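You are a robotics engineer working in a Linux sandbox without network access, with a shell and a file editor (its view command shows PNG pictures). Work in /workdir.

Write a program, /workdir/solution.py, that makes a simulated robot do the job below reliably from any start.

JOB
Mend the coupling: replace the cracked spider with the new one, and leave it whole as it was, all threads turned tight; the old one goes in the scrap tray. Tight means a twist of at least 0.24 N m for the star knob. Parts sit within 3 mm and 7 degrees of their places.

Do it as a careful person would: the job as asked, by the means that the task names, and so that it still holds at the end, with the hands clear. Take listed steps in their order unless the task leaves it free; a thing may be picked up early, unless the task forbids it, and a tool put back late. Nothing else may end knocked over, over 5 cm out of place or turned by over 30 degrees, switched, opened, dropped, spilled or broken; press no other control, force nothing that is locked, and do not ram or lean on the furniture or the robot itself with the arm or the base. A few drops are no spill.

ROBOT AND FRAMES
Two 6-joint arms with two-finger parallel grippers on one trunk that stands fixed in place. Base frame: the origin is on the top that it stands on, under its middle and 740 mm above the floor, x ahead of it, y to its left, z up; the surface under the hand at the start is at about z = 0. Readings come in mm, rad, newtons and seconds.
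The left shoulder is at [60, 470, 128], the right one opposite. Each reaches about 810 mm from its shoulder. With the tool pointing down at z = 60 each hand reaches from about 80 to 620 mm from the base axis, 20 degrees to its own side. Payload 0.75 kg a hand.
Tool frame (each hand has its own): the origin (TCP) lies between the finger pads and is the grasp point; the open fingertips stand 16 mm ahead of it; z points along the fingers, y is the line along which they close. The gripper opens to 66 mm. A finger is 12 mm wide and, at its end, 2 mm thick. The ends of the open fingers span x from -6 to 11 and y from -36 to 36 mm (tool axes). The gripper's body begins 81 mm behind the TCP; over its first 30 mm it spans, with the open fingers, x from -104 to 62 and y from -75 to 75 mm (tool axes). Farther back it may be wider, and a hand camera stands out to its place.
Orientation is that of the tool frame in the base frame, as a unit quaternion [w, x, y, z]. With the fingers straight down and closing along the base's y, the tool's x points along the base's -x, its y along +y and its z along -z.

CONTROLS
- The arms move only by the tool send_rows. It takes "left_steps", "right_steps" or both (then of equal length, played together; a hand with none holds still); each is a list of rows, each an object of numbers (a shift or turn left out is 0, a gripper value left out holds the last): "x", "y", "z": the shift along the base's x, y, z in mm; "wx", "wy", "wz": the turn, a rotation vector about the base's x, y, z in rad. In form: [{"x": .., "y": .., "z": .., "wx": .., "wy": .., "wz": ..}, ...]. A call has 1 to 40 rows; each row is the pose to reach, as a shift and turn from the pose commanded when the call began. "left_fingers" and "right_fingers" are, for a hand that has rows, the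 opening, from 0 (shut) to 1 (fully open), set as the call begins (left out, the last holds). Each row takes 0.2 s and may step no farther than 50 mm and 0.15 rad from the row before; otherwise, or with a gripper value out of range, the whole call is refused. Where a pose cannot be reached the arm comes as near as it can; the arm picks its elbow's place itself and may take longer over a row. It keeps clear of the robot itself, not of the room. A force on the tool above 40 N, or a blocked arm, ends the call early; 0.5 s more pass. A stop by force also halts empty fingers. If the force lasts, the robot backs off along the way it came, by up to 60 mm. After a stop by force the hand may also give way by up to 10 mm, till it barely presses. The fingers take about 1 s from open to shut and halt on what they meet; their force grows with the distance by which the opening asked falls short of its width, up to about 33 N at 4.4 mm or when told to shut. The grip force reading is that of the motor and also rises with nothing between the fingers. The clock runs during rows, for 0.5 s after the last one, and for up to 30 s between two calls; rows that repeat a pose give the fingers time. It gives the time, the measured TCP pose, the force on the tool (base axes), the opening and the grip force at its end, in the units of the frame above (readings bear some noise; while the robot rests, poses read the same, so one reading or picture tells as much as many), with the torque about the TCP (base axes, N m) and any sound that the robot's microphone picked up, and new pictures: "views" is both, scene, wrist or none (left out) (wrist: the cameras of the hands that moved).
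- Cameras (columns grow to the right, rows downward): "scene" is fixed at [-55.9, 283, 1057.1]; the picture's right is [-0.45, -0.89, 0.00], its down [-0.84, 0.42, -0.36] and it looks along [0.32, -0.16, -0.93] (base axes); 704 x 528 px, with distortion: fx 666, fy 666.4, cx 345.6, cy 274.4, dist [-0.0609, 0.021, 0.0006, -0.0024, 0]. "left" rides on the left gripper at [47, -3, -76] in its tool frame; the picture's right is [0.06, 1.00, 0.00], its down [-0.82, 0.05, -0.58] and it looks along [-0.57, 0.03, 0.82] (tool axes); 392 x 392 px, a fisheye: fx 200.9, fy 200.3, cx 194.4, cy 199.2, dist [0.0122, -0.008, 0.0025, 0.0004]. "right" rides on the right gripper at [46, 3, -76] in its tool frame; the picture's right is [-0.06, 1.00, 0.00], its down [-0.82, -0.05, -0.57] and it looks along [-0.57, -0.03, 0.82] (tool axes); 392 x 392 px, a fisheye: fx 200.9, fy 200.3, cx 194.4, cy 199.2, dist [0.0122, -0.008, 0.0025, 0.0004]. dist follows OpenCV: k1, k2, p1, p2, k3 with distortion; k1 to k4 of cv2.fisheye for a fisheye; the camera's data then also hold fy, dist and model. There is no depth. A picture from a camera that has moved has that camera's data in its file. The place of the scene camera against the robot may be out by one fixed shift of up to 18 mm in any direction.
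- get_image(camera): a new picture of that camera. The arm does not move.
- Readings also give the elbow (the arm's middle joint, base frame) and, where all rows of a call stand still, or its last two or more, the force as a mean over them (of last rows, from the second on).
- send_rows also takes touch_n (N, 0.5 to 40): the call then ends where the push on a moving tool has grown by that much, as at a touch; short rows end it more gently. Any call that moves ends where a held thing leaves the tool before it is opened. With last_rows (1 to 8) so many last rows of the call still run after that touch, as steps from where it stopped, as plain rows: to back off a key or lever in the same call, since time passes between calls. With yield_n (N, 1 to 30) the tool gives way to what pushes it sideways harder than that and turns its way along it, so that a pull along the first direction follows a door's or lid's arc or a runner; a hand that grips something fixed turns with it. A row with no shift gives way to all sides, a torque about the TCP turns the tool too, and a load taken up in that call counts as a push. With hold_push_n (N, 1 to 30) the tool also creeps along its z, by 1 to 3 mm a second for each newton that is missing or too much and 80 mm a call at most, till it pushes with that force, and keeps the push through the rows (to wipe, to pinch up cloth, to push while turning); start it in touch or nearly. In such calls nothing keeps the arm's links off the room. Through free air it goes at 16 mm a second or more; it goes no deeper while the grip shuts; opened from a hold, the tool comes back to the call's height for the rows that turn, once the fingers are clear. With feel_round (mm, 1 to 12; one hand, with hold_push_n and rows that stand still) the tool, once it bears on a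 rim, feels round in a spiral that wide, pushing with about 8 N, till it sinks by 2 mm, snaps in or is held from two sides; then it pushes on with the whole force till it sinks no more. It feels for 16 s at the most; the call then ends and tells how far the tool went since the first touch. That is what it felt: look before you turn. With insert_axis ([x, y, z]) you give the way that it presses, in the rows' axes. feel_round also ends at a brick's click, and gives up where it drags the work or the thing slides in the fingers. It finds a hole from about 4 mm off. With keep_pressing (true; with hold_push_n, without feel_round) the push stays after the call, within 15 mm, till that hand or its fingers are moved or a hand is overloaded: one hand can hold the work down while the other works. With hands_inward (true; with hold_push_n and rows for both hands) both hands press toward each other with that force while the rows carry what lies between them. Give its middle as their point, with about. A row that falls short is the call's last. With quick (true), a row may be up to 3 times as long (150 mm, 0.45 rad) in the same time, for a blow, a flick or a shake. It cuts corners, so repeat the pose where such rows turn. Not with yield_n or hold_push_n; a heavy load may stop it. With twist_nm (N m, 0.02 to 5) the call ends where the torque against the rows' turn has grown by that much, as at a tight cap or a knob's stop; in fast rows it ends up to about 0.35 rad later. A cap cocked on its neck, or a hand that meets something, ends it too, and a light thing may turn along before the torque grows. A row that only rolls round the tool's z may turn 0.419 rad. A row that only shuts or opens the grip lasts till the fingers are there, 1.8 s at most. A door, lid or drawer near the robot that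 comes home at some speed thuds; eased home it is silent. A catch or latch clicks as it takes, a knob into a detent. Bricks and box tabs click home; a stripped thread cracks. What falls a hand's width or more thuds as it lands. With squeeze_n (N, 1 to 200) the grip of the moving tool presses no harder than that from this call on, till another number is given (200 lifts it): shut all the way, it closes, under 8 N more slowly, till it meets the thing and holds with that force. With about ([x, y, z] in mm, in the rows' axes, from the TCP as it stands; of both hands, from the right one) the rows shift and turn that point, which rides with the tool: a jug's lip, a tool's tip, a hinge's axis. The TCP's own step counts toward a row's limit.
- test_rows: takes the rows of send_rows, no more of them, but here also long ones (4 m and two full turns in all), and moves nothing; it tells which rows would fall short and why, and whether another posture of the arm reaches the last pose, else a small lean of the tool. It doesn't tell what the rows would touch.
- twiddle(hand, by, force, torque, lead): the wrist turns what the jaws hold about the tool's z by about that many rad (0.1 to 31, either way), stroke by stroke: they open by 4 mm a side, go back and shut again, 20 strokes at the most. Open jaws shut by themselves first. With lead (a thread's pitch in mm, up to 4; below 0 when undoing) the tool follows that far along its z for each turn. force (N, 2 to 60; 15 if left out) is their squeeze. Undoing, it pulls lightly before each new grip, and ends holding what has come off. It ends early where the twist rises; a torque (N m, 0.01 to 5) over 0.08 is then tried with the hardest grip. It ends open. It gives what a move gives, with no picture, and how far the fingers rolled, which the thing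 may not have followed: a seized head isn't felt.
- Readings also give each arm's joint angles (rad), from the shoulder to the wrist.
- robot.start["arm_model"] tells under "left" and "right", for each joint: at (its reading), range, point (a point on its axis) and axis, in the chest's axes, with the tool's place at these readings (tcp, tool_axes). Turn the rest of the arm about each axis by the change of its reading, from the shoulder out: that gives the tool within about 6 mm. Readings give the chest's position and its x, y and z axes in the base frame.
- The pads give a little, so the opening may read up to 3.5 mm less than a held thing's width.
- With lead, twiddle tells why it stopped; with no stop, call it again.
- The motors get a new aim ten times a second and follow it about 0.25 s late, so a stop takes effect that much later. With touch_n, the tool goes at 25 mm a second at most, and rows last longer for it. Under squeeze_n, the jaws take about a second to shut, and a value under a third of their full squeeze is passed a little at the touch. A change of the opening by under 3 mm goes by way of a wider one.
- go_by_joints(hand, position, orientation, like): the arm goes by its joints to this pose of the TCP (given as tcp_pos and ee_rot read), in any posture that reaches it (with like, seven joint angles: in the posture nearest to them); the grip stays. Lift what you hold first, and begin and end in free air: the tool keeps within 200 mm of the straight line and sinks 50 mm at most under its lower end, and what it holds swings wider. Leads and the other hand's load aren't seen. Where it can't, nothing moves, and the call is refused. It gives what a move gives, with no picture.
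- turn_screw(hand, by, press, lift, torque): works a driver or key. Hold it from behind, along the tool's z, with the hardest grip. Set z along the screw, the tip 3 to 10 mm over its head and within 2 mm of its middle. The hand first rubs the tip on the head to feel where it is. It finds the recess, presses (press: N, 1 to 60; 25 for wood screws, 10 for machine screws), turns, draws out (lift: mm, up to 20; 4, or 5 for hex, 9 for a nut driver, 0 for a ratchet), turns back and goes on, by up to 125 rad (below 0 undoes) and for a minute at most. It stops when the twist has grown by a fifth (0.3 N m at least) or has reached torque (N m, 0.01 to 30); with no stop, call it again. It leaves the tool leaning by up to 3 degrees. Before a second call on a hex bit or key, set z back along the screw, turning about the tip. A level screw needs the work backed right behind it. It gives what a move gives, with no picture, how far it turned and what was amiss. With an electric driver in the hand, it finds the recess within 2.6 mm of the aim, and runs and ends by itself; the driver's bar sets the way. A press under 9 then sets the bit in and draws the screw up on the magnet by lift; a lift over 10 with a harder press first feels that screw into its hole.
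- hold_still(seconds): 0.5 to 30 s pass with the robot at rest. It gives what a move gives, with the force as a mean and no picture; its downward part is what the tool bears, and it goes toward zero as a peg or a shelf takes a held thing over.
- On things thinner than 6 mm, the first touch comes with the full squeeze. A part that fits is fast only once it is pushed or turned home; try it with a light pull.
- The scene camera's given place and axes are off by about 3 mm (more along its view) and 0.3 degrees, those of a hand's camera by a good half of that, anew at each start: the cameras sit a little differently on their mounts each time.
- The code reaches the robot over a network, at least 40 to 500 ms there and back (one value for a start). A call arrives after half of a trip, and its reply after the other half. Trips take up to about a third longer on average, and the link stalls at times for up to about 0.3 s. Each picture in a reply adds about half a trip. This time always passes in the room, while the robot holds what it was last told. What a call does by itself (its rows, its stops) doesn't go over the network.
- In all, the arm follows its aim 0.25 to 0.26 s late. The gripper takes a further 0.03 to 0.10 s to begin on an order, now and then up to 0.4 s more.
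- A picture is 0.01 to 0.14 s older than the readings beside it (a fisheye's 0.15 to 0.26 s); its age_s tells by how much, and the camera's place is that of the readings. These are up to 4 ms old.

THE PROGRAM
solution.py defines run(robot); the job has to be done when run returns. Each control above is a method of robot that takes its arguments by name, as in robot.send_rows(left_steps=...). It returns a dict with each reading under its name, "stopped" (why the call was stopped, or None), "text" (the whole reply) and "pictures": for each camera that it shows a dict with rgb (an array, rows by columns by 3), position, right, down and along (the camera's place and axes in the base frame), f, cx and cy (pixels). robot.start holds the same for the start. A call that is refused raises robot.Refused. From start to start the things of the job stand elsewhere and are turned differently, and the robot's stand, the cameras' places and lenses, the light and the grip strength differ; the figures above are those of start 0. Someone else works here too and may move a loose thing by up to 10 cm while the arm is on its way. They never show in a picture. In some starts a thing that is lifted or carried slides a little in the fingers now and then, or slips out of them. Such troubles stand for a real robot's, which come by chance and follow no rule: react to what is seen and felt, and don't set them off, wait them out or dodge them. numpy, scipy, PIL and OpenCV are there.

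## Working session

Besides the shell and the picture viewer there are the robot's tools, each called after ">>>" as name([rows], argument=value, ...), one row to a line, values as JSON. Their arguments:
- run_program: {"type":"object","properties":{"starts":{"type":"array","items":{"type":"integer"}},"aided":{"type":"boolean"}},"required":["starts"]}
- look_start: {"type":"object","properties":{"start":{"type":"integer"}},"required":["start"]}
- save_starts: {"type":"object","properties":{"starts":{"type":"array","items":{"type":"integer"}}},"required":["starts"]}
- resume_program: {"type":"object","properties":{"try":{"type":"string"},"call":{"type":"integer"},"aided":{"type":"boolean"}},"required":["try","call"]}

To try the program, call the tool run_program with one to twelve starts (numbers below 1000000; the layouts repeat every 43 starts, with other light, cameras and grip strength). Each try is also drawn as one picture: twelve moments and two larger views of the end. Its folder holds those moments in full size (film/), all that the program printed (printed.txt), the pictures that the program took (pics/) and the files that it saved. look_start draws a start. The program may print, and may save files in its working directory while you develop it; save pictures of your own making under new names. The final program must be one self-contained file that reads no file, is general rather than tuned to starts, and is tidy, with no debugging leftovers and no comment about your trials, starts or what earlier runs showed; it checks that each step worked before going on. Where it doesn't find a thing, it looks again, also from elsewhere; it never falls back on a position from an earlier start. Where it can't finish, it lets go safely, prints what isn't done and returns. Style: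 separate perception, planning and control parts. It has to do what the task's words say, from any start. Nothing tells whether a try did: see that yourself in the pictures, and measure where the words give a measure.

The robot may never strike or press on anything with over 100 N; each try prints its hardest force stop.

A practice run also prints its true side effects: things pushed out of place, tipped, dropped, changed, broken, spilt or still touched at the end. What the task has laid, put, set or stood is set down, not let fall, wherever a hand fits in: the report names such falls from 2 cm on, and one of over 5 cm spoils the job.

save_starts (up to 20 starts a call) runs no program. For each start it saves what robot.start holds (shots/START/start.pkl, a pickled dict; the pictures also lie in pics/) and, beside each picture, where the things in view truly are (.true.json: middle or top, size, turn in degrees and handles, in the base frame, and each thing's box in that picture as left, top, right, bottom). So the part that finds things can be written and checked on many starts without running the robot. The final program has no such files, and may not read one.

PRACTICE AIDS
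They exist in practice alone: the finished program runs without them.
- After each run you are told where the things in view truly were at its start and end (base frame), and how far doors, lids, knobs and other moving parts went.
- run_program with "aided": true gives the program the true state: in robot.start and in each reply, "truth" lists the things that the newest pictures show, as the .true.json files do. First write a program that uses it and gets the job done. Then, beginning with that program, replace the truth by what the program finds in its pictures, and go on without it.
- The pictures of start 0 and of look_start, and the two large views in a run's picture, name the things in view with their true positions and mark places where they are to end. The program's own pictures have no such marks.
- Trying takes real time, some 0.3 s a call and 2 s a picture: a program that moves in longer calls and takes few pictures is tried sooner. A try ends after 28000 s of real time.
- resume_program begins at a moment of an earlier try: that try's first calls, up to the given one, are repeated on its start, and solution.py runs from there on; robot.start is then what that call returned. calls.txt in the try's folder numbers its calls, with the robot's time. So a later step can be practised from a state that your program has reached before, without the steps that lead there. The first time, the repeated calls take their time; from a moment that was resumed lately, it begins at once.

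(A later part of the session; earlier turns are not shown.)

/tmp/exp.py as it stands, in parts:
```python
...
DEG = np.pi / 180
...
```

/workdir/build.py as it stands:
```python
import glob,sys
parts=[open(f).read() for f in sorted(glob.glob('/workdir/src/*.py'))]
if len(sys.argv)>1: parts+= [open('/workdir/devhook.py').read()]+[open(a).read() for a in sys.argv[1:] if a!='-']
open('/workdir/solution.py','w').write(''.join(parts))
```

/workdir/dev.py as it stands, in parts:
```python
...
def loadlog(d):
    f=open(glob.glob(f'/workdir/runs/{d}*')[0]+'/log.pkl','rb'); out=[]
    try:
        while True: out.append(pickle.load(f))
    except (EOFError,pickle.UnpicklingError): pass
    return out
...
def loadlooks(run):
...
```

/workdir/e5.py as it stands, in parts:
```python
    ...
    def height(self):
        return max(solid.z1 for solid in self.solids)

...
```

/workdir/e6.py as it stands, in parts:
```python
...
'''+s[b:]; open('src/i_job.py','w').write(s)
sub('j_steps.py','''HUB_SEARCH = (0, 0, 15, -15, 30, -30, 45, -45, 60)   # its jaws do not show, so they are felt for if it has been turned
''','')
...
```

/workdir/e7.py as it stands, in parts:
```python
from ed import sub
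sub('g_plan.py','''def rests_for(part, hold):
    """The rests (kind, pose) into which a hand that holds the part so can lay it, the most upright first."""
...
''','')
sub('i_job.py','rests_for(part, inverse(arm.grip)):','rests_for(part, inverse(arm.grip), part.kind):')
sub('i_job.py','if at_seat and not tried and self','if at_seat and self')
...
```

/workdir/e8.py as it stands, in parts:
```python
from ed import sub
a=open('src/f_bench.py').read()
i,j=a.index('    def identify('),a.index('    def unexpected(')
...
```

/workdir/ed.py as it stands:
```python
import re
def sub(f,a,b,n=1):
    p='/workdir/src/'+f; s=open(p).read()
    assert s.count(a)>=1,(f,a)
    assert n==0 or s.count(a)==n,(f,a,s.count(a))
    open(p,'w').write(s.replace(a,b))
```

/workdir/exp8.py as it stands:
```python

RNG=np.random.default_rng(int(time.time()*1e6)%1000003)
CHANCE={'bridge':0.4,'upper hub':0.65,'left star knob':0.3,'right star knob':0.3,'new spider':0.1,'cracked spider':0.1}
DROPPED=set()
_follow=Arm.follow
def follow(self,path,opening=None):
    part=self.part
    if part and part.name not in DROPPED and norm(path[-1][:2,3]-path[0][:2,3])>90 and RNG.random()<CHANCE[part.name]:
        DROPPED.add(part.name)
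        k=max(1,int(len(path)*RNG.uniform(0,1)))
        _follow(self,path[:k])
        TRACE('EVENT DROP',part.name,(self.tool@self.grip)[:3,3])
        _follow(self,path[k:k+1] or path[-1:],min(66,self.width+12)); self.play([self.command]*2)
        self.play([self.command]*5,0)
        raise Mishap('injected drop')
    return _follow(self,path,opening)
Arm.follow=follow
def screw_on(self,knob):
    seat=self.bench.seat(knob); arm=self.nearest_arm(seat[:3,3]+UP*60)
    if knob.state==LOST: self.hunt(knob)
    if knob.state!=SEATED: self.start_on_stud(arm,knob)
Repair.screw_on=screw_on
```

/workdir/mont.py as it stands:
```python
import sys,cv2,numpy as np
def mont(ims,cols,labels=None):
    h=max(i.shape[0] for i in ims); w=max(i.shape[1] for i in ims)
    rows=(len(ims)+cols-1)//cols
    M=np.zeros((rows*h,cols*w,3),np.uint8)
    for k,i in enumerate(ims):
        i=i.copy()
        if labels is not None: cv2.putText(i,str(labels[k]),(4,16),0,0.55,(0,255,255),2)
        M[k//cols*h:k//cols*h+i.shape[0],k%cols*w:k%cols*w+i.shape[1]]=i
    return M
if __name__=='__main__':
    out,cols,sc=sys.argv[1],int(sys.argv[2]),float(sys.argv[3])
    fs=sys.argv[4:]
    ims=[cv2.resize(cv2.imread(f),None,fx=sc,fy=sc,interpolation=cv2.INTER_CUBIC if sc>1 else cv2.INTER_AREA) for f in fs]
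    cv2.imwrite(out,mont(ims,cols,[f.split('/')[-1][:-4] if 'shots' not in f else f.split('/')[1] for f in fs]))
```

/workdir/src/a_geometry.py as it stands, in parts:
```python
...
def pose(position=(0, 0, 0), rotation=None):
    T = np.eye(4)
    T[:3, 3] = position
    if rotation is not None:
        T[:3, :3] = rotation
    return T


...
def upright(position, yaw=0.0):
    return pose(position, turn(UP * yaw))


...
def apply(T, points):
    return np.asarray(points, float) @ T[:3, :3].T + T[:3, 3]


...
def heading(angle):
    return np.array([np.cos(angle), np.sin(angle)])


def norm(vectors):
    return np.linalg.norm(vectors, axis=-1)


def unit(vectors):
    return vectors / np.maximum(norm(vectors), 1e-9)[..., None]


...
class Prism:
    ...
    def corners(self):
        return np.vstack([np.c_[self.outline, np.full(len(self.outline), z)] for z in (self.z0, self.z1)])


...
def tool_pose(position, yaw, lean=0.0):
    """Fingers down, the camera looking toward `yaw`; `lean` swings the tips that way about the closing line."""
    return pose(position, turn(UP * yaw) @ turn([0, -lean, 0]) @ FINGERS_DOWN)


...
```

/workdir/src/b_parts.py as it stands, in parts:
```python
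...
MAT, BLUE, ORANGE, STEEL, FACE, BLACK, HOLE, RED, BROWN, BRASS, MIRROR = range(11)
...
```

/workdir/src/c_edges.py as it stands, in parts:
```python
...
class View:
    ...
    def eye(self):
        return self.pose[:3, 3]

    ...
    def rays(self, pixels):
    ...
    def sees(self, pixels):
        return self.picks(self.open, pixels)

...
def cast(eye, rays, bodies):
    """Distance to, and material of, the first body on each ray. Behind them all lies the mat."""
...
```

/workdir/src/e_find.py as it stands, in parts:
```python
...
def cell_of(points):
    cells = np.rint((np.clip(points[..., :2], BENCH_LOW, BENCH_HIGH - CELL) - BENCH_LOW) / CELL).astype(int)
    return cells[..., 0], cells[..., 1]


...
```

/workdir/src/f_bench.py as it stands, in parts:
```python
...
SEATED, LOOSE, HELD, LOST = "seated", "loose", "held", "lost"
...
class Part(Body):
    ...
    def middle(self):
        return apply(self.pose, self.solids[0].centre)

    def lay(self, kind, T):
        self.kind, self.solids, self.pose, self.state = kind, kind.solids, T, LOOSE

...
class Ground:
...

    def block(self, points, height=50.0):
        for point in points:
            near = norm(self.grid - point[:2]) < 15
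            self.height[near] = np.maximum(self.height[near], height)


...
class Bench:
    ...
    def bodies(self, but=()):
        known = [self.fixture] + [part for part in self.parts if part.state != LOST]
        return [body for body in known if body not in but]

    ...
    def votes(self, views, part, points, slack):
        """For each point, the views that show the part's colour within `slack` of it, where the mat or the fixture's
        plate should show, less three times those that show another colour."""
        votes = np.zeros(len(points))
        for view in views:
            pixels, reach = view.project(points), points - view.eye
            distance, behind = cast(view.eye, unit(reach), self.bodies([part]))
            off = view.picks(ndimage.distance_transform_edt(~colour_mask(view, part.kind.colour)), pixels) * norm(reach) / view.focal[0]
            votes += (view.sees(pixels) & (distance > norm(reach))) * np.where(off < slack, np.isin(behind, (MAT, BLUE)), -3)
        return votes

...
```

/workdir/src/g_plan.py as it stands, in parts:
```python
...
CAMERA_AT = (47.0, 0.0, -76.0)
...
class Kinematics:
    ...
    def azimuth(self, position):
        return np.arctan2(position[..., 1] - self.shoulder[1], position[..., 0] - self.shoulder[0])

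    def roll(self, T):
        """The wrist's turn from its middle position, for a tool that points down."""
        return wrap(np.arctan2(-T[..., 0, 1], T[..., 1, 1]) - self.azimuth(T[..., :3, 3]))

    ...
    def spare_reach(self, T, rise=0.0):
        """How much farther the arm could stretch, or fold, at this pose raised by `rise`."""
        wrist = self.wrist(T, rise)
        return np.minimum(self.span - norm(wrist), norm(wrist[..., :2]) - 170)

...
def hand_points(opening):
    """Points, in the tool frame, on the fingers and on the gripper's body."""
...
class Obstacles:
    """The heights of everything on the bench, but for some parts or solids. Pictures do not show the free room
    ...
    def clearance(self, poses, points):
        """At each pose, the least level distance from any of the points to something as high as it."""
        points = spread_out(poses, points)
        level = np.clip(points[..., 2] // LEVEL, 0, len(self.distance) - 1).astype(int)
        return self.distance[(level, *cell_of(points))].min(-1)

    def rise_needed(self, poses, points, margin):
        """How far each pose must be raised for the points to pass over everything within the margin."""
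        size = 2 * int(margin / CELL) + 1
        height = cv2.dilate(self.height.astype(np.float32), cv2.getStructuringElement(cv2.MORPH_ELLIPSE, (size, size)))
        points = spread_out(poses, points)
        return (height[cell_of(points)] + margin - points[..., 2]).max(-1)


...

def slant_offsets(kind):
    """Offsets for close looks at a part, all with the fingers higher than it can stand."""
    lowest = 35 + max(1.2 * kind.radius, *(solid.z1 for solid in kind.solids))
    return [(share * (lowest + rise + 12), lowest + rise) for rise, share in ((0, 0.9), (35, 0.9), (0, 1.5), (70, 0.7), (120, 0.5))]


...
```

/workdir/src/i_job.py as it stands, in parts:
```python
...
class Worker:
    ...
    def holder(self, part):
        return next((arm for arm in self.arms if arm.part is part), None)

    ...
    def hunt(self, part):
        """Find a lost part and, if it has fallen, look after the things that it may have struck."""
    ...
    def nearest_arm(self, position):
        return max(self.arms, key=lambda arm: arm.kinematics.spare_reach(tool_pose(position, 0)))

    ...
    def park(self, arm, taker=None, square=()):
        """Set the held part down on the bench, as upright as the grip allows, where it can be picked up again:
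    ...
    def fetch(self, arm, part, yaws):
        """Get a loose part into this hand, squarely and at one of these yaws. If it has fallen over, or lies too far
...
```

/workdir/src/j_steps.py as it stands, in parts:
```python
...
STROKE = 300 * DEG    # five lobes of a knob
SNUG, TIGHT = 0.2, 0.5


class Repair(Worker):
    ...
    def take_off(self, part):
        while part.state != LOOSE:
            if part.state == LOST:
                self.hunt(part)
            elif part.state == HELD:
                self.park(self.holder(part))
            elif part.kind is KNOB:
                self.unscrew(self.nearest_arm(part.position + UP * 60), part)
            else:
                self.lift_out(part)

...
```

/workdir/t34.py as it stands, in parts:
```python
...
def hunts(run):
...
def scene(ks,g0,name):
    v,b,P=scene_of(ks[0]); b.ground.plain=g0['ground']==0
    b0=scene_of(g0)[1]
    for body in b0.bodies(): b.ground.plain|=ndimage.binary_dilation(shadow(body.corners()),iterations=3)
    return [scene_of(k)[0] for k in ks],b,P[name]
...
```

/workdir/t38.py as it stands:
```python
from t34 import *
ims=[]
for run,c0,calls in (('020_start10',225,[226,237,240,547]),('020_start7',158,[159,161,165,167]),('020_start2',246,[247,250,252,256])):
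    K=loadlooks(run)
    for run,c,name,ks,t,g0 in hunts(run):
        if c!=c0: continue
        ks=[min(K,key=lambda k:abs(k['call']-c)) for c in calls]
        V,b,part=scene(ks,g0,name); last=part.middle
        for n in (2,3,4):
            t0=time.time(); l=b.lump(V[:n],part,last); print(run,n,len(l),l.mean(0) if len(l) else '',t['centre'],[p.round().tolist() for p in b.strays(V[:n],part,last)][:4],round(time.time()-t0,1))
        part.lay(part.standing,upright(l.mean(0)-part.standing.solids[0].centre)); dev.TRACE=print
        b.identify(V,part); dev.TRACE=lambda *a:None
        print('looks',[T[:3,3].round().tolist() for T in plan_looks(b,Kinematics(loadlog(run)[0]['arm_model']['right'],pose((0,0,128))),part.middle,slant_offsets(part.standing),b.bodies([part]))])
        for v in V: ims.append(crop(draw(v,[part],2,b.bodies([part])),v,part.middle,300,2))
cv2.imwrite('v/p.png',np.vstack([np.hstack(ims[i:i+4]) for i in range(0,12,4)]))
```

```bash
cd /workdir; python3 - <<'E'
from ed import sub
sub('f_bench.py','''    def block(self, points, height=50.0):''','''    def shrouded(self, eye, rays):
        """Whether each ray passes where something may stand that does not belong to the job."""
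        levels = np.arange(0, 160, 10.0)
        cells = cell_of(eye + rays[:, None] * ((levels - eye[2]) / np.minimum(rays[:, 2:], -0.05))[..., None])
        return (~self.plain[cells] & (self.height[cells] > levels)).any(-1)

    def block(self, points, height=50.0):''')
sub('f_bench.py','''            votes += (view.sees(pixels) & (distance > norm(reach))) * np.where(off < slack, np.isin(behind, (MAT, BLUE)), -3)
''','''            telling = np.isin(behind, (MAT, BLUE)) & ~self.ground.shrouded(view.eye, unit(reach))
            votes += (view.sees(pixels) & (distance > norm(reach))) * np.where(off < slack, telling, -3)
''')
sub('g_plan.py','''def slant_offsets(kind):
    """Offsets for close looks at a part, all with the fingers higher than it can stand."""
    lowest = 35 + max(1.2 * kind.radius, *(solid.z1 for solid in kind.solids))
    return [(share * (lowest + rise + 12), lowest + rise) for rise, share in ((0, 0.9), (35, 0.9), (0, 1.5), (70, 0.7), (120, 0.5))]
''','''def slant_offsets(part):
    """Offsets for close looks at a part, all with the fingers higher than it can stand."""
    lowest, raised = 35 + max(1.2 * part.standing.radius, *(solid.z1 for solid in part.standing.solids)), max(part.middle[2] - 30, 0)
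    return [(share * (lowest + rise + 12), raised + lowest + rise) for rise, share in ((0, 0.9), (35, 0.9), (0, 1.5), (70, 0.7), (120, 0.5))]
''')
sub('i_job.py','slant_offsets(part.standing)','slant_offsets(part)')
E
sed -i 's/slant_offsets(part.standing)/slant_offsets(part)/' t38.py; time python3 t38.py
```

```text
020_start10 2 1148 [264.52  16.03  58.28] [242.0, -8.0, 112.0] [[273.0, 43.0, 16.0]] 0.4
020_start10 3 2055 [250.4    6.84  69.93] [242.0, -8.0, 112.0] [[273.0, 43.0, 16.0], [250.0, 7.0, 70.0]] 0.9
020_start10 4 2175 [248.67   3.66  74.3 ] [242.0, -8.0, 112.0] [[273.0, 43.0, 16.0], [249.0, 4.0, 74.0]] 1.3
identify upper hub 4 [0, -49, -20] 108 108
lies upper hub [236.19 -14.8  102.48] 42.632711795298874 105.56783527413135 rest 29.99999999999999
looks [[255.0, -134.0, 302.0]]
020_start7 2 1254 [ 326.91 -131.61   52.88] [323.0, -131.0, 50.0] [] 0.5
020_start7 3 1316 [ 322.67 -126.52   55.38] [323.0, -131.0, 50.0] [[323.0, -127.0, 55.0]] 1.1
020_start7 4 1208 [ 324.25 -128.59   53.8 ] [323.0, -131.0, 50.0] [[324.0, -129.0, 54.0]] 1.6
identify bridge 4 [0, 0] 273 273
lies bridge [ 323.22 -128.19   49.74] 90.14080144433538 -44.26888789092081 rest 90.0
looks []
020_start2 2 931 [363.23 -49.32  37.42] [362.0, -44.0, 29.0] [[366.0, -41.0, 16.0], [378.0, -65.0, 16.0]] 0.5
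020_start2 3 930 [365.99 -49.7   34.21] [362.0, -44.0, 29.0] [[366.0, -41.0, 16.0], [378.0, -65.0, 16.0], [372.0, -41.0, 16.0], [366.0, -50.0, 34.0]] 1.1
020_start2 4 844 [364.87 -49.54  34.39] [362.0, -44.0, 29.0] [[366.0, -41.0, 16.0], [378.0, -65.0, 16.0], [663.0, -344.0, 16.0], [372.0, -41.0, 16.0]] 1.4
identify upper hub 4 [0, -53, 3] 55 55
lies upper hub [357.41 -49.94  36.4 ] 132.57268500469434 16.2697300389631 rest 135.0
looks [[248.0, -100.0, 235.0]]
real	0m22.694s
user	0m30.578s
sys	0m0.839s
```

```bash
cd /workdir; cat > t39.py <<'E'
from t34 import *
run,c0,calls='020_start7',158,[159,161,165,167]
K=loadlooks(run)
for run,c,name,ks,t,g0 in hunts(run):
    if c!=c0: continue
    ks=[min(K,key=lambda k:abs(k['call']-c)) for c in calls]
    V,b,part=scene(ks,g0,name)
    part.lay(part.standing,upright([323,-128,44]))
    kin=Kinematics(loadlog(run)[0]['arm_model']['right'],pose((0,0,128)))
    print(kin.shoulder,kin.span,b.fixture.pose[:3,3])
    point=part.middle; obstacles,hand=Obstacles(b),hand_points(66)
    for side in (-110,0,110):
        for (back,z) in slant_offsets(part):
            yaw = kin.azimuth(point) + side * DEG
            tool = tool_pose([*(point[:2] - heading(yaw) * back), z], yaw)
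            eye = apply(tool, CAMERA_AT)
            print(side,tool[:3,3].round(),round(kin.spare_reach(tool,20.)),round(kin.roll(tool)/DEG),round(obstacles.rise_needed(tool,hand,14.)),round(obstacles.clearance(tool,hand)),cast(eye, unit(point - eye)[None], b.bodies([part]))[0][0] > norm(point - eye))
E
python3 t39.py
```

```text
[  60. -470.  128.] 605.9837011292384 [294.42 -46.93   0.  ]
-110 [246.  -7. 167.] 44 -126 163 0 True
-110 [230.  19. 202.] 11 -128 81 0 True
-110 [195.  73. 167.] -10 -134 163 0 False
-110 [237.   7. 237.] 0 -127 62 0 True
-110 [248. -10. 287.] -18 -125 43 0 True
0 [ 236. -241.  167.] 119 0 163 0 True
0 [ 217. -266.  202.] 87 0 128 0 True
0 [ 178. -317.  167.] 23 0 163 0 True
0 [ 225. -255.  237.] 101 0 93 0 True
0 [ 238. -238.  287.] 122 0 43 0 True
110 [ 459. -171.  167.] 44 126 163 0 True
110 [ 489. -181.  202.] 11 128 128 0 True
110 [ 550. -200.  167.] -10 134 163 0 True
110 [ 476. -176.  237.] 0 127 93 0 True
110 [ 456. -170.  287.] -18 125 43 0 True
```

```bash
cd /workdir; grep -n "ground" dev.py devhook.py; sed -i "s/b.ground.plain=g0\['ground'\]==0/b.ground.plain=g0['ground']==0; b.ground.height=np.array(g0['ground'],float)/" t34.py; python3 t39.py | head -20; python3 t38.py | grep -v "^020"
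```

```text
devhook.py:28:    pickle.dump(dict(call=len(LOG),side=arm.side,view=v.pose,tool=arm.tool,width=arm.width,joints=arm.joints,reading=arm.reading,held=arm.part.name if arm.part else None,grip=arm.grip,fixture=b.fixture.pose,parts={p.name:(p.state,p.pose) for p in b.parts},ground=b.ground.height.astype(np.uint16) if len(LOG)%10==0 else None),LOOKS); LOOKS.flush()
[  60. -470.  128.] 605.9837011292384 [294.42 -46.93   0.  ]
-110 [246.  -7. 167.] 44 -126 -17 22 True
-110 [230.  19. 202.] 11 -128 -68 106 True
-110 [195.  73. 167.] -10 -134 -83 85 False
-110 [237.   7. 237.] 0 -127 -87 112 True
-110 [248. -10. 287.] -18 -125 -137 120 True
0 [ 236. -241.  167.] 119 0 -137 121 True
0 [ 217. -266.  202.] 87 0 -172 90 True
0 [ 178. -317.  167.] 23 0 -137 26 True
0 [ 225. -255.  237.] 101 0 -207 134 True
0 [ 238. -238.  287.] 122 0 -229 171 True
110 [ 459. -171.  167.] 44 126 -137 118 True
110 [ 489. -181.  202.] 11 128 -172 118 True
110 [ 550. -200.  167.] -10 134 -137 64 True
110 [ 476. -176.  237.] 0 127 -207 136 True
110 [ 456. -170.  287.] -18 125 -257 149 True
identify upper hub 4 [0, -49, -20] 108 108
lies upper hub [236.19 -14.8  102.48] 42.632711795298874 105.56783527413135 rest 29.99999999999999
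looks [[154.0, 57.0, 182.0], [197.0, -116.0, 182.0], [329.0, -71.0, 182.0]]
identify bridge 4 [0, 0] 273 273
lies bridge [ 323.22 -128.19   49.74] 90.14080144433538 -44.26888789092081 rest 90.0
looks [[247.0, -8.0, 166.0], [236.0, -241.0, 166.0], [459.0, -171.0, 166.0]]
identify upper hub 4 [0, -53, 3] 55 55
lies upper hub [357.41 -49.94  36.4 ] 132.57268500469434 16.2697300389631 rest 135.0
looks [[193.0, 28.0, 115.0], [347.0, -158.0, 115.0], [462.0, -79.0, 115.0]]
```

```bash
cd /workdir; python3 - <<'E'
from ed import sub
sub('j_steps.py','''        while part.state != LOOSE:
            if part.state == LOST:
                self.hunt(part)
            elif part.state == HELD:
                self.park(self.holder(part))
''','''        """Get the part off the fixture and onto the bench, where it is not in the hands' way."""
        while part.state != LOOSE or part.corners()[:, 2].max() > OUT_OF_THE_WAY:
            if part.state == LOST:
                self.hunt(part)
            elif part.state == HELD:
                self.park(self.holder(part))
            elif part.state == LOOSE:
                self.fetch(self.nearest_arm(part.middle), part, part.standing.grip_yaws)
''')
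sub('j_steps.py','''SNUG, TIGHT = 0.2, 0.5
''','''SNUG, TIGHT = 0.2, 0.5
OUT_OF_THE_WAY = 85.0   # things lower than this are clear of a hand that works at the coupling
''')
E
cat devhook.py; sed -i "s/^CHANCE=.*/CHANCE={'bridge':0.5,'upper hub':0.7,'left star knob':0,'right star knob':0,'new spider':0,'cracked spider':0}/" exp8.py; time python3 t28.py 0 | tail -15
```

```text
import pickle,time,traceback
np.set_printoptions(precision=2,suppress=True,linewidth=200)
OUT=open('trace.txt','w',buffering=1)
def TRACE(*a): print(f'[{len(LOG)}]',*[round(float(x),2) if isinstance(x,(float,np.floating)) else x for x in a],file=OUT)
LOG=[]; SEEN=set()
def slim(r):
    r=dict(r); r['pictures']={c:dict(p,rgb=cv2.imencode('.png',p['rgb'])[1]) for c,p in (r.get('pictures') or {}).items()}; r['text']=r['text'][:900]; return r
class Spy:
    def __init__(s,robot): s.r=robot; s.start=robot.start; s.Refused=robot.Refused; s.f=open('log.pkl','wb'); pickle.dump(robot.start,s.f); s.truth(robot.start)
    def truth(s,r):
        for t in r.get('truth') or []:
            if 'centre' in t and any(w in t['name'] for w in('spider','hub','bridge','knob','tray','leaflet')):
                k=(t['name'],tuple(t['centre']),t['yaw'],t['tilt'])
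                if k not in SEEN: SEEN.add(k); TRACE('   TRUTH',*k,t['foot_top_z'])
    def __getattr__(s,n):
        def call(**k):
            r=getattr(s.r,n)(**k); LOG.append(n); pickle.dump((n,k,slim(r)),s.f); s.f.flush()
            extra=[l for l in r['text'].split('\n') if not l.startswith(('left_','right_','chest','left j','right j','clock','stops so far','truth'))]
            if r.get('stopped') or any(w in r['text'] for w in('sound','heard','thud','crack:','click')):
                TRACE('EVENT',n,r.get('clock'),r.get('left_tcp_pos'),r.get('right_tcp_pos'),' | '.join(extra)[:260])
            s.truth(r)
            return r
        return call
_look=Worker.look; LOOKS=open('looks.pkl','wb')
def look(self,arm,*a,**k):
    v=_look(self,arm,*a,**k); b=self.bench
    pickle.dump(dict(call=len(LOG),side=arm.side,view=v.pose,tool=arm.tool,width=arm.width,joints=arm.joints,reading=arm.reading,held=arm.part.name if arm.part else None,grip=arm.grip,fixture=b.fixture.pose,parts={p.name:(p.state,p.pose) for p in b.parts},ground=b.ground.height.astype(np.uint16) if len(LOG)%10==0 else None),LOOKS); LOOKS.flush()
    return v
Worker.look=look
_run=run
def run(robot):
    try: _run(Spy(robot))
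    except Exception:
        TRACE('FAILED',traceback.format_exc()); print(traceback.format_exc()[-150:])
    TRACE('CPU',time.process_time())multiprocessing.pool.RemoteTraceback: 
"""
Traceback (most recent call last):
  File "/workdir/t28.py", line 21, in one
    part.lay(kind,T); log=[f'{run[9:]} {part.name[-4:]} {tilt_of(T)/DEG:.0f} at {(T[:2,3]-b.fixture.pose[:2,3]).round()} looks {len(plan_looks(b,W.nearest_arm(part.middle).kinematics,part.middle,slant_offsets(part.standing),b.bodies([part])))}:']
                                                                                                                                                                                                   ~~~~~~~~~~~~~^^^^^^^^^^^^^^^
  File "/workdir/src/g_plan.py", line 242, in slant_offsets
    lowest, raised = 35 + max(1.2 * part.standing.radius, *(solid.z1 for solid in part.standing.solids)), max(part.middle[2] - 30, 0)
                                    ^^^^^^^^^^^^^
AttributeError: 'Kind' object has no attribute 'standing'
"""

The above exception was the direct cause of the following exception:

Traceback (most recent call last):
  File "/workdir/t28.py", line 44, in <module>
    for o in p.imap(one,[(r,i+int(sys.argv[1])) for i,r in enumerate(runs)]): print('\n'.join(o))
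             ~~~~~~^^^^^^^^^^^^^^^^^^^^^^^^^^^^^^^^^^^^^^^^^^^^^^^^^^^^^^^^^
AttributeError: 'Kind' object has no attribute 'standing'

real	0m0.951s
user	0m1.398s
sys	0m0.215s
```

```bash
cd /workdir; cat src/a_geometry.py src/c_edges.py src/d_hand.py
```

```text
import contextlib
import copy
import itertools
from dataclasses import dataclass, field, replace
from functools import partial
from operator import itemgetter

import cv2
import numpy as np
from scipy import linalg, ndimage, spatial
from scipy.spatial.transform import Rotation

# ======================================================================================
# Geometry. Lengths are in mm and angles in rad; a pose is a 4 x 4 matrix.
# ======================================================================================

DEG = np.pi / 180
UP = np.array([0.0, 0.0, 1.0])


def pose(position=(0, 0, 0), rotation=None):
    T = np.eye(4)
    T[:3, 3] = position
    if rotation is not None:
        T[:3, :3] = rotation
    return T


def turn(vector):
    return Rotation.from_rotvec(vector).as_matrix()


def turn_vector(rotation):
    return Rotation.from_matrix(rotation).as_rotvec()


def upright(position, yaw=0.0):
    return pose(position, turn(UP * yaw))


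def inverse(T):
    return pose(-T[:3, :3].T @ T[:3, 3], T[:3, :3].T)


def apply(T, points):
    return np.asarray(points, float) @ T[:3, :3].T + T[:3, 3]


def spread_out(poses, points):
    """The points, given in a frame, at each of that frame's poses."""
    return np.einsum("...ij,nj->...ni", poses[..., :3, :3], points) + poses[..., None, :3, 3]


def shifted(T, shift):
    return pose(T[:3, 3] + shift, T[:3, :3])


def nudged(T, step):
    """T shifted by step[:3] and turned about its own origin by step[3:], in the outer frame's axes."""
    return pose(T[:3, 3] + step[:3], turn(step[3:6]) @ T[:3, :3])


def difference(T, reference):
    """The step that nudges reference into T."""
    return np.r_[T[:3, 3] - reference[:3, 3], turn_vector(T[:3, :3] @ reference[:3, :3].T)]


def yaw_of(T):
    return np.arctan2(T[1, 0] - T[0, 1], T[0, 0] + T[1, 1])


def tilt_of(T):
    return np.arccos(np.clip(T[2, 2], -1, 1))


def levelled(T, z):
    return upright([T[0, 3], T[1, 3], z], yaw_of(T))


def wrap(angle, period=2 * np.pi):
    return (angle + period / 2) % period - period / 2


def heading(angle):
    return np.array([np.cos(angle), np.sin(angle)])


def norm(vectors):
    return np.linalg.norm(vectors, axis=-1)


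def unit(vectors):
    return vectors / np.maximum(norm(vectors), 1e-9)[..., None]


def circle(radius, centre=(0, 0), count=24):
    return heading(np.arange(count) * 2 * np.pi / count).T * radius + centre


def arc(radius, first, last, count, centre=(0, 0)):
    return heading(np.linspace(first, last, count)).T * radius + centre


def rounded_box(length, width, radius, count=4):
    x, y = length / 2 - radius, width / 2 - radius
    corners = [(x, y), (-x, y), (-x, -y), (x, -y)]
    points = np.vstack([arc(radius, k * np.pi / 2, (k + 1) * np.pi / 2, count, c) for k, c in enumerate(corners)])
    return points[norm(points - np.roll(points, 1, 0)) > 1e-6]


def turned_2d(points, angle):
    return points @ turn(UP * angle)[:2, :2].T


class Prism:
    """An upright solid of one material: an anticlockwise outline, less its holes, from z0 to z1."""

    def __init__(self, material, outline, z0, z1, holes=(), trust=1.0):
        self.material, self.z0, self.z1, self.trust = material, z0, z1, trust
        loops = [np.asarray(outline, float)] + [np.asarray(hole, float)[::-1] for hole in holes]
        self.outline, self.holes = loops[0], holes
        self.start = np.vstack(loops)
        self.run = np.vstack([np.roll(loop, -1, 0) - loop for loop in loops])
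        self.normal = unit(self.run[:, ::-1] * [1, -1])
        before = unit(np.vstack([loop - np.roll(loop, 1, 0) for loop in loops]))
        self.normal_before = before[:, ::-1] * [1, -1]
        self.centre = np.r_[(loops[0].min(0) + loops[0].max(0)) / 2, (z0 + z1) / 2]
        self.radius = np.hypot(norm(loops[0] - self.centre[:2]).max(), (z1 - z0) / 2)

    def hit(self, eye, rays):
        """Distance along each unit ray to this solid, inf where it misses."""
        distance = np.full(len(rays), np.inf)
        offset = self.centre - eye
        near = np.flatnonzero(offset @ offset - (rays @ offset) ** 2 < self.radius ** 2)
        if len(near) == 0:
            return distance
        d, rel = rays[near], self.start - eye[:2]
        with np.errstate(divide="ignore", invalid="ignore"):
            cross = np.outer(d[:, 0], self.run[:, 1]) - np.outer(d[:, 1], self.run[:, 0])
            t = (rel[:, 0] * self.run[:, 1] - rel[:, 1] * self.run[:, 0]) / cross
            along = (np.outer(d[:, 1], rel[:, 0]) - np.outer(d[:, 0], rel[:, 1])) / cross
            crossing = (along >= 0) & (along < 1) & (t > 0)
            z = eye[2] + t * d[:, 2:]
            best = np.where(crossing & (z >= self.z0) & (z <= self.z1), t, np.inf).min(1)
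            if not self.z0 <= eye[2] <= self.z1:
                cap = (np.clip(eye[2], self.z0, self.z1) - eye[2]) / d[:, 2]
                inside = (crossing & (t > cap[:, None])).sum(1) % 2 == 1
                best = np.where(inside & (cap > 0), np.minimum(best, cap), best)
        distance[near] = best
        return distance

    def contour(self, eye, spacing):
        """Points and tangents along the edges at which the solid ends, as seen from eye."""
        rel = eye[:2] - self.start
        facing = (rel * self.normal).sum(1) > 0
        lengths = norm(self.run)
        ends = np.cumsum(lengths)
        marks = np.arange(spacing / 2, ends[-1], spacing)
        side = np.searchsorted(ends, marks)
        xy = self.start[side] + self.run[side] * (1 - (ends[side] - marks) / lengths[side])[:, None]
        tangent = np.c_[unit(self.run[side]), np.zeros(len(side))]
        points, tangents = [], []
        for z, cap_seen in ((self.z1, eye[2] > self.z1), (self.z0, eye[2] < self.z0)):
            keep = facing[side] != cap_seen
            points.append(np.c_[xy[keep], np.full(keep.sum(), z)])
            tangents.append(tangent[keep])
        heights = np.arange(self.z0 + spacing / 2, self.z1, spacing)
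        for corner in self.start[facing != ((rel * self.normal_before).sum(1) > 0)]:
            points.append(np.c_[np.tile(corner, (len(heights), 1)), heights])
            tangents.append(np.tile(UP, (len(heights), 1)))
        return np.vstack(points), np.vstack(tangents)

    def moved(self, T):
        """This solid at an upright pose."""
        outline, *holes = (turned_2d(loop, yaw_of(T)) + T[:2, 3] for loop in (self.outline, *self.holes))
        return Prism(self.material, outline, self.z0 + T[2, 3], self.z1 + T[2, 3], holes, self.trust)

    def corners(self):
        return np.vstack([np.c_[self.outline, np.full(len(self.outline), z)] for z in (self.z0, self.z1)])


FINGERS_DOWN = np.diag([-1.0, 1.0, -1.0])


def tool_pose(position, yaw, lean=0.0):
    """Fingers down, the camera looking toward `yaw`; `lean` swings the tips that way about the closing line."""
    return pose(position, turn(UP * yaw) @ turn([0, -lean, 0]) @ FINGERS_DOWN)


def tool_yaw(T):
    return np.arctan2(-T[0, 1], T[1, 1])


# ======================================================================================
# Perception, part 1: cameras, and fitting the outline of a model to a picture.
# ======================================================================================

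class View:
    """One picture with its lens. All that it measures is in the frame in which `pose` is given."""

    def __init__(self, picture):
        self.rgb = np.asarray(picture["rgb"], np.float32)
        axes = np.c_[picture["right"], picture["down"], picture["along"]]
        self.pose = pose(picture["position"], Rotation.from_matrix(axes).as_matrix())
        self.focal = np.array([picture["f"], picture.get("fy", picture["f"])])
        self.middle = np.array([picture["cx"], picture["cy"]])
        self.fisheye = picture.get("model") == "fisheye"
        self.dist = np.array(picture.get("dist", np.zeros(5)), float)
        self.open = np.ones(self.rgb.shape[:2], bool)
        self.open[:3] = self.open[-3:] = self.open[:, :3] = self.open[:, -3:] = False
        if self.fisheye:
            rows, columns = np.indices(self.open.shape)
            self.open &= np.hypot(columns - self.middle[0], rows - self.middle[1]) < 1.03 * self.focal[0]

    @property
    def eye(self):
        return self.pose[:3, 3]

    def project(self, points):
        p = apply(inverse(self.pose), np.atleast_2d(points))
        k = self.dist
        if self.fisheye:
            r = np.maximum(norm(p[:, :2]), 1e-9)
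            a = np.minimum(np.arctan2(r, p[:, 2]), 1.5)
            xy = p[:, :2] * (a * np.polyval([k[3], k[2], k[1], k[0], 1], a * a) / r)[:, None]
        else:
            xy = np.clip(p[:, :2] / np.maximum(p[:, 2:], 1e-3), -2, 2)
            r2, (x, y) = (xy ** 2).sum(1), xy.T
            xy = xy * np.polyval([k[4], k[1], k[0], 1], r2)[:, None] + np.c_[
                2 * k[2] * x * y + k[3] * (r2 + 2 * x * x), k[2] * (r2 + 2 * y * y) + 2 * k[3] * x * y]
        return xy * self.focal + self.middle

    def rays(self, pixels):
        flat = ((np.atleast_2d(pixels) - self.middle) / self.focal).astype(float)
        if self.fisheye:
            r = np.maximum(norm(flat), 1e-9)
            a = np.minimum(r, 1.5)
            for _ in range(3):
                a = np.minimum(r / np.polyval([*self.dist[3::-1], 1], a * a), 1.5)
            d = np.c_[flat * (np.sin(a) / r)[:, None], np.cos(a)]
        else:
            d = unit(np.c_[cv2.undistortPoints(flat[:, None], np.eye(3), self.dist)[:, 0], np.ones(len(flat))])
        return d @ self.pose[:3, :3].T

    def on_level(self, pixels, z):
        d = self.rays(pixels)
        return self.eye + d * ((z - self.eye[2]) / np.minimum(d[:, 2], -1e-3))[:, None]

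    def picks(self, mask, pixels):
        column, row = np.clip(np.rint(pixels), 0, np.array(mask.shape[::-1]) - 1).astype(int).T
        return mask[row, column]

    def sees(self, pixels):
        return self.picks(self.open, pixels)

    def colours(self, pixels):
        grid = np.asarray(pixels, np.float32)
        flat = grid.reshape(-1, 2)
        padded = np.resize(flat, (-(-max(len(flat), 1) // 256) * 256, 2)).reshape(-1, 256, 2)
        found = cv2.remap(self.rgb, padded, None, cv2.INTER_LINEAR, borderMode=cv2.BORDER_REPLICATE)
        return found.reshape(-1, 3)[:len(flat)].reshape(grid.shape[:-1] + (3,))

    def hide(self, points, margin=2):
        """Take the convex hull of these points out of what the picture is trusted to show."""
        hull = cv2.convexHull(np.rint(self.project(points)).astype(np.int32))
        covered = cv2.fillConvexPoly(np.zeros(self.open.shape, np.uint8), hull, 1)
        self.open &= cv2.dilate(covered, np.ones((2 * margin + 1,) * 2, np.uint8)) == 0


def tones(rgb):
    """Redness, blueness and lightness as logarithms: differences of these do not depend on the light."""
    r, g, b = np.moveaxis(np.log(np.asarray(rgb, np.float32) + 10), -1, 0)
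    return np.stack([r - g, b - g, (r + g + b) / 3], -1)


@dataclass(eq=False)
class Body:
    solids: list
    pose: np.ndarray = field(default_factory=lambda: np.eye(4))

    def corners(self):
        return apply(self.pose, np.vstack([solid.corners() for solid in self.solids]))


def cast(eye, rays, bodies):
    """Distance to, and material of, the first body on each ray. Behind them all lies the mat."""
    distance, material = np.full(len(rays), np.inf), np.full(len(rays), MAT)
    for body in bodies:
        local_eye, local_rays = apply(inverse(body.pose), eye), rays @ body.pose[:3, :3]
        for solid in body.solids:
            t = solid.hit(local_eye, local_rays)
            material[t < distance] = solid.material
            distance = np.minimum(distance, t)
    return distance, material


@dataclass
class Outline:
    """The visible edges of a body: points and tangents in its frame, and the colour step across each."""
    points: np.ndarray
    tangents: np.ndarray
    steps: np.ndarray
    trust: np.ndarray

    def in_picture(self, view, body_pose):
        pixels = view.project(apply(body_pose, self.points))
        along = unit(view.project(apply(body_pose, self.points + 0.1 * self.tangents)) - pixels)
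        return pixels, along[:, ::-1] * [1, -1]


def outline_of(view, body, others=(), spacing=3.0):
    """Edges of the body that the view shows against another material, `spacing` pixels apart."""
    eye = apply(inverse(body.pose), view.eye)
    pieces = [solid.contour(eye, max(0.8, spacing * norm(solid.centre - eye) / view.focal[0])) for solid in body.solids]
    points, tangents = (np.vstack(column) for column in zip(*pieces))
    trust = np.concatenate([np.full(len(p), solid.trust) for solid, (p, _) in zip(body.solids, pieces)])
    pixels, across = Outline(points, tangents, None, None).in_picture(view, body.pose)
    keep = np.flatnonzero(view.sees(pixels + 2 * across) & view.sees(pixels - 2 * across) & (trust > 0))
    reach = apply(body.pose, points[keep]) - view.eye
    rays = np.vstack([unit(reach)] + [view.rays(pixels[keep] + k * across[keep]) for k in (-1.2, 1.2)])
    distance, material = (a.reshape(3, -1) for a in cast(view.eye, rays, [body, *others]))
    good = (distance[0] > norm(reach) - 1.0) & (material[1] != material[2])
    steps = TONES[material[2]] - TONES[material[1]]
    steps[:, 2] *= np.select([(material[1:] == m).any(0) for m in (BLACK, MIRROR, STEEL)], [0.9, 0.6, 0.08], 0.3)
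    keep = keep[good]
    return Outline(points[keep], tangents[keep], unit(steps[good]), trust[keep])


def find_edges(view, pixels, across, steps, reach):
    """Search across each model edge for its colour step. Returns the offsets in pixels and their weights."""
    offsets = np.arange(-reach - 2.5, reach + 2.6, 0.5)
    line = pixels[:, None] + across[:, None] * offsets[:, None]
    beside = across[:, None, ::-1] * [0.8, -0.8]
    rgb = (view.colours(line) + view.colours(line + beside) + view.colours(line - beside)) / 3
    level = (tones(rgb) * steps[:, None]).sum(-1)
    score = (level[:, 8:] + level[:, 6:-2] - level[:, 2:-6] - level[:, :-8]) / 2
    peak = (score[:, 1:-1] >= score[:, :-2]) & (score[:, 1:-1] > score[:, 2:])
    liking = np.where(peak, score[:, 1:-1], 0) * np.exp(-0.5 * (offsets[5:-5] / reach) ** 2)
    rows, best = np.arange(len(pixels)), liking.argmax(1)
    strength = np.where(liking[rows, best] > 0, score[rows, best + 1], 0)
    window = rgb[rows[:, None], best[:, None] + np.arange(11)]
    jump = window[:, 9] - window[:, 1]
    slope = np.maximum((np.diff(window, axis=1) * jump[:, None]).sum(-1), 0) ** 2 + 1e-9
    offset = offsets[5:-5][best] + slope @ (np.arange(10) - 4.5) / slope.sum(1) / 2
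    weight = np.clip((strength - 0.03) / 0.12, 0, 1) * view.sees(pixels + across * offset[:, None])
    return offset, weight


def best_shift(view, outline, body_pose, reach):
    """The shift of the whole outline in the picture, up to `reach` pixels, that meets most of its edges."""
    pixels, across = outline.in_picture(view, body_pose)
    grid = np.arange(-reach, reach + 0.1, 1.5)
    shifts = np.stack(np.meshgrid(grid, grid), -1).reshape(-1, 2)
    pick = slice(None, None, 1 + len(pixels) // 250)
    spots, step = pixels[pick, None] + shifts, 2.5 * across[pick, None]
    change = ((tones(view.colours(spots + step)) - tones(view.colours(spots - step))) * outline.steps[pick, None]).sum(-1)
    return shifts[np.clip(change, -0.05, 0.3).sum(0).argmax()]


@dataclass
class Fit:
    pose: np.ndarray
    count: int = 0
    support: float = 0.0
    information: np.ndarray = field(default_factory=lambda: np.zeros((6, 6)))

    @property
    def merit(self):
        """The edge points that were met, less those that were missed."""
        return self.count * (2 - 1 / self.support) if self.count else -20.0


def pixel_jacobian(view, points, pivot):
    """How the points' pixels move with a shift, and a turn about the pivot, of their body: n x 2 x 6."""
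    base = view.project(points)
    by_shift = np.stack([(view.project(points + 0.01 * axis) - base) / 0.01 for axis in np.eye(3)], -1)
    return np.concatenate([by_shift, np.cross((points - pivot)[:, None], by_shift)], -1)


def edge_misses(view, outline, body_pose, pivot, reach, search):
    """How far the picture's edges lie from the outline's, the weight of each, and how they change with a nudge of the body."""
    pixels, across = outline.in_picture(view, body_pose)
    if reach == 0:
        offset, weight = across @ best_shift(view, outline, body_pose, search), np.ones(len(pixels))
    else:
        offset, weight = find_edges(view, pixels, across, outline.steps, reach)
    return offset, weight, outline.trust, np.einsum("ni,nij->nj", across, pixel_jacobian(view, apply(body_pose, outline.points), pivot))


def fit_body(views, body, spread, others=(), reaches=(6, 4, 3, 2, 2), search=0, pivot=None):
    """Move the body onto the pictures' edges. `spread` (six sigmas or a covariance) says how far it may be
    nudged about the pivot, which is its own origin unless given."""
    prior = np.linalg.inv(np.diag(np.square(spread)) if np.ndim(spread) == 1 else spread)
    start = anchor = pose(body.pose[:3, 3] if pivot is None else pivot)
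    T, result = body.pose, Fit(body.pose)
    for stage, reach in enumerate(((0,) if search else ()) + tuple(reaches)):
        if stage < 2 or stage % 2 == 1:
            outlines = [(view, outline_of(view, Body(body.solids, T), others)) for view in views]
        misses = [edge_misses(view, outline, T, anchor[:3, 3], reach, search) for view, outline in outlines if len(outline.points) >= 8]
        if not misses:
            return Fit(T)
        offset, weight, trust, J = (np.concatenate(column) for column in zip(*misses))
        step, pull = np.zeros(6), prior @ difference(anchor, start)
        for scale in np.geomspace(max(reach, 2) * 0.7, max(reach * 0.2, 0.5), 5) if reach else (50,):
            w = weight * trust / (1 + ((offset - J @ step) / scale) ** 2) ** 2
            w = w / max(0.8, scale) ** 2 if reach else w / len(w)
            information = (J.T * w) @ J
            step = np.linalg.solve(information + prior, (J.T * w) @ offset - pull)
        anchor = nudged(anchor, step)
        T = anchor @ inverse(start) @ body.pose
        met = (weight > 0.3) & (np.abs(offset - J @ step) < 1.0)
        result = Fit(T, int(met.sum()), float(met.mean()), information)
    return result


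TONES = tones(COLOURS)


# ======================================================================================
# Perception, part 2: the hand in its own camera's picture.
# ======================================================================================

# One finger in the tool frame, y counted from half the opening: two silhouette lines and two blocks that hold it.
FINGER_LINES = [np.array([(5.5, -0.1, 16.4), (-1.8, 0.05, 15.6)]),
                np.array([(-2.5, 0.2, 13.3), (-7.6, 1.7, -0.7), (-13.0, 3.1, -15.8), (-18.5, 4.7, -30.4)]),
                np.array([(8.9, 3.7, 12.7), (10.7, 6.9, 4.4), (12.8, 12.2, -6.9), (14.4, 16.2, -15.3)])]
FINGER_BLOCKS = [np.array([(7.3, 0, 16.3), (-2.4, 0, 16.3), (7.5, 2, 16), (18, 23, -31), (20, 4.5, -31),
                           (-18.5, 4.6, -30), (-28, 7, -52), (-28, 30, -52), (23, 29, -50)]),
                 np.array(list(itertools.product((-30, 0, 16, 30.5), (5, 15, 26), (-50, -60, -72))))]


def finger_points(points, sign, width):
    return (points + [0, width / 2, 0]) * [1, sign, 1]


def hide_hand(view, tool, width):
    for sign, block in itertools.product((-1, 1), FINGER_BLOCKS):
        view.hide(apply(tool, finger_points(block, sign, width)))
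    view.open[int(view.middle[1] + 0.7 * view.focal[1]):] = False


def finger_edges(view, sign, width):
    """Points along one finger's silhouette, their pixels, and the direction into the finger at each."""
    points, tangents, inward = [], [], []
    for corners, side in zip(FINGER_LINES, (1, 1, -1)):
        corners = finger_points(corners, sign, width)
        run = np.diff(corners, axis=0)
        points.append((corners[:-1, None] + run[:, None] * np.linspace(0.06, 0.94, 8)[:, None]).reshape(-1, 3))
        tangents.append(np.repeat(unit(run), 8, 0))
        inward += [side * sign] * 8 * len(run)
    pixels, across = Outline(np.vstack(points), np.vstack(tangents), None, None).in_picture(view, np.eye(4))
    return np.vstack(points), pixels, across * np.array(inward)[:, None]


def true_mount(shots, mount):
    """The camera's pose in the tool frame, corrected by pictures (view, opening) of the fingers against the mat."""
    into_finger = unit(np.array([0.6, 0.8, -0.3]))

    def measure(shift):
        for (view, width), sign in itertools.product(shots, (-1, 1)):
            view.pose = shifted(mount, shift)
            points, pixels, across = finger_edges(view, sign, width)
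            yield view, pixels, across, -np.einsum("ni,nij->nj", across, pixel_jacobian(view, points, np.zeros(3))[..., :3])

    shifts = np.array(list(itertools.product(np.arange(-5, 5.1, 0.5), np.arange(-5, 5.1, 0.5), np.arange(-5, 5.1, 2.5))))
    score, offsets = -0.01 * norm(shifts) ** 2, np.arange(-25, 25.1, 0.5)
    for view, pixels, across, J in measure(np.zeros(3)):
        level = tones(view.colours(pixels[:, None] + across[:, None] * offsets[:, None])) @ into_finger
        change = np.clip(np.roll(level, -3, 1) - np.roll(level, 3, 1), -0.1, 0.25)
        score += np.take_along_axis(change, np.clip(np.rint(2 * J @ shifts.T).astype(int) + 50, 4, 96), 1).sum(0)
    shift = shifts[score.argmax()]
    for _ in range(3):
        found = [(J, *find_edges(view, pixels, across, np.tile(into_finger, (len(J), 1)), 2))
                 for view, pixels, across, J in measure(shift)]
        J, offset, weight = (np.concatenate(column) for column in zip(*found))
        weight = weight / (1 + offset ** 2) ** 2
        shift = shift + np.linalg.solve((J.T * weight) @ J + 0.3 * np.eye(3), (J.T * weight) @ offset - 0.3 * shift)
    return shifted(mount, shift)
```

```bash
cd /workdir; sed -i 's/slant_offsets(part.standing)/slant_offsets(part)/' t28.py; time python3 t28.py 0 | cut -c1-170 | tail -32; python3 build.py exp8.py; python3 -c "import solution"; cp -r src bak/src_ctx8b
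```

```text
4  hub 114 at [-41. 206.] looks 2: l0 >90 l42 >0 l0 (2s)
4  hub 114 at [-220.   19.] looks 2: l12 >90 l42 >0 l0 (1s)
4 knob 90 at [-221.   40.] looks 2: l0 >50 l0 >0 l0 (2s)
4 knob 50 at [202.  52.] looks 2: FAIL neither hand can get at the right star knob (0s)
41  hub 114 at [  -2. -132.] looks 3: r35 >90 r42 >0 r0 >0 l0 (2s)
41  hub 114 at [-122.   -2.] looks 2: l20 >90 l42 >0 l0 (1s)
41 knob 180 at [ -52. -142.] looks 3: r28 >180 r42 >90 r0 STRAIN0.04 >50 r0 >0 r0 (5s)
41 knob 50 at [  40. -148.] looks 3: r20 >50 r12 >0 r0 (3s)
42  hub 90 at [ 248. -348.] looks 3: r0 >90 r42 >0 r0 >0 l0 (2s)
42  hub 114 at [-155.    1.] looks 2: l20 >90 l42 STRAIN0.03 >0 l0 (1s)
42 knob 180 at [ 85. 195.] looks 2: l0 >180 l42 >90 l0 >50 l12 >0 l0 >0 r0 (4s)
42 knob 50 at [-121.   46.] looks 2: l0 >0 r0 (1s)
5  hub 114 at [ -80. -130.] looks 3: l12 >90 l42 >0 l0 (1s)
5  hub 114 at [195. -68.] looks 0: l20 >90 l42 >0 l0 (1s)
5 knob 180 at [ -59. -247.] looks 3: r0 >180 r42 >90 r0 >50 r20 >0 r0 >0 l0 (5s)
5 knob 50 at [-231.  -23.] looks 2: l12 >50 l12 >0 l0 (1s)
6  hub 114 at [137. 122.] looks 2: l12 >90 l42 >0 l0 >0 r0 (2s)
6  hub 90 at [ 13. 202.] looks 3: l12 >90 l42 >0 l0 >0 r0 (2s)
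6 knob 90 at [ 199. -127.] looks 1: FAIL neither hand can get at the right star knob (0s)
6 knob 90 at [-23. 181.] looks 3: l0 >50 l0 >0 l0 >0 r0 (3s)
7  hub 90 at [-78. 159.] looks 3: l12 >90 l42 STRAIN0.02 >0 l0 >0 r0 (2s)
7  hub 114 at [199. -31.] looks 1: r20 >90 r42 >0 r0 (2s)
7 knob 180 at [305. -12.] looks 0: r42 >180 r42 >90 r12 >50 r0 >0 r0 (4s)
7 knob 180 at [ 105. -116.] looks 3: r0 >180 r42 >90 r12 >50 r0 >0 r0 (4s)
8  hub 114 at [91. 67.] looks 2: l12 STRAIN0.05 >90 l42 >0 l0 (1s)
8  hub 114 at [ -26. -118.] looks 3: r42 >90 r42 >0 r12 >0 l0 (2s)
8 knob 180 at [ 84. -17.] looks 1: l12 >180 l42 >90 l12 STRAIN0.02 >50 l0 STRAIN0.03 >0 l12 >0 r0 (3s)
8 knob 50 at [-49. 122.] looks 3: FAIL neither hand can get at the right star knob (0s)
9  hub 90 at [  83. -136.] looks 3: r28 >90 r42 >0 r0 (2s)
9  hub 90 at [-114.  -39.] looks 3: r42 >0 r0 (1s)
9 knob 180 at [-97.  50.] looks 3: l42 STRAIN0.02 >90 l12 >50 l0 >0 l0 >0 r0 (4s)
9 knob 180 at [ 32. 143.] looks 2: l35 STRAIN0.05 >180 l42 STRAIN0.02 >90 l12 >50 l0 >0 l0 >0 r0 (5s)
real	1m3.143s
user	1m55.419s
sys	0m2.259s
```

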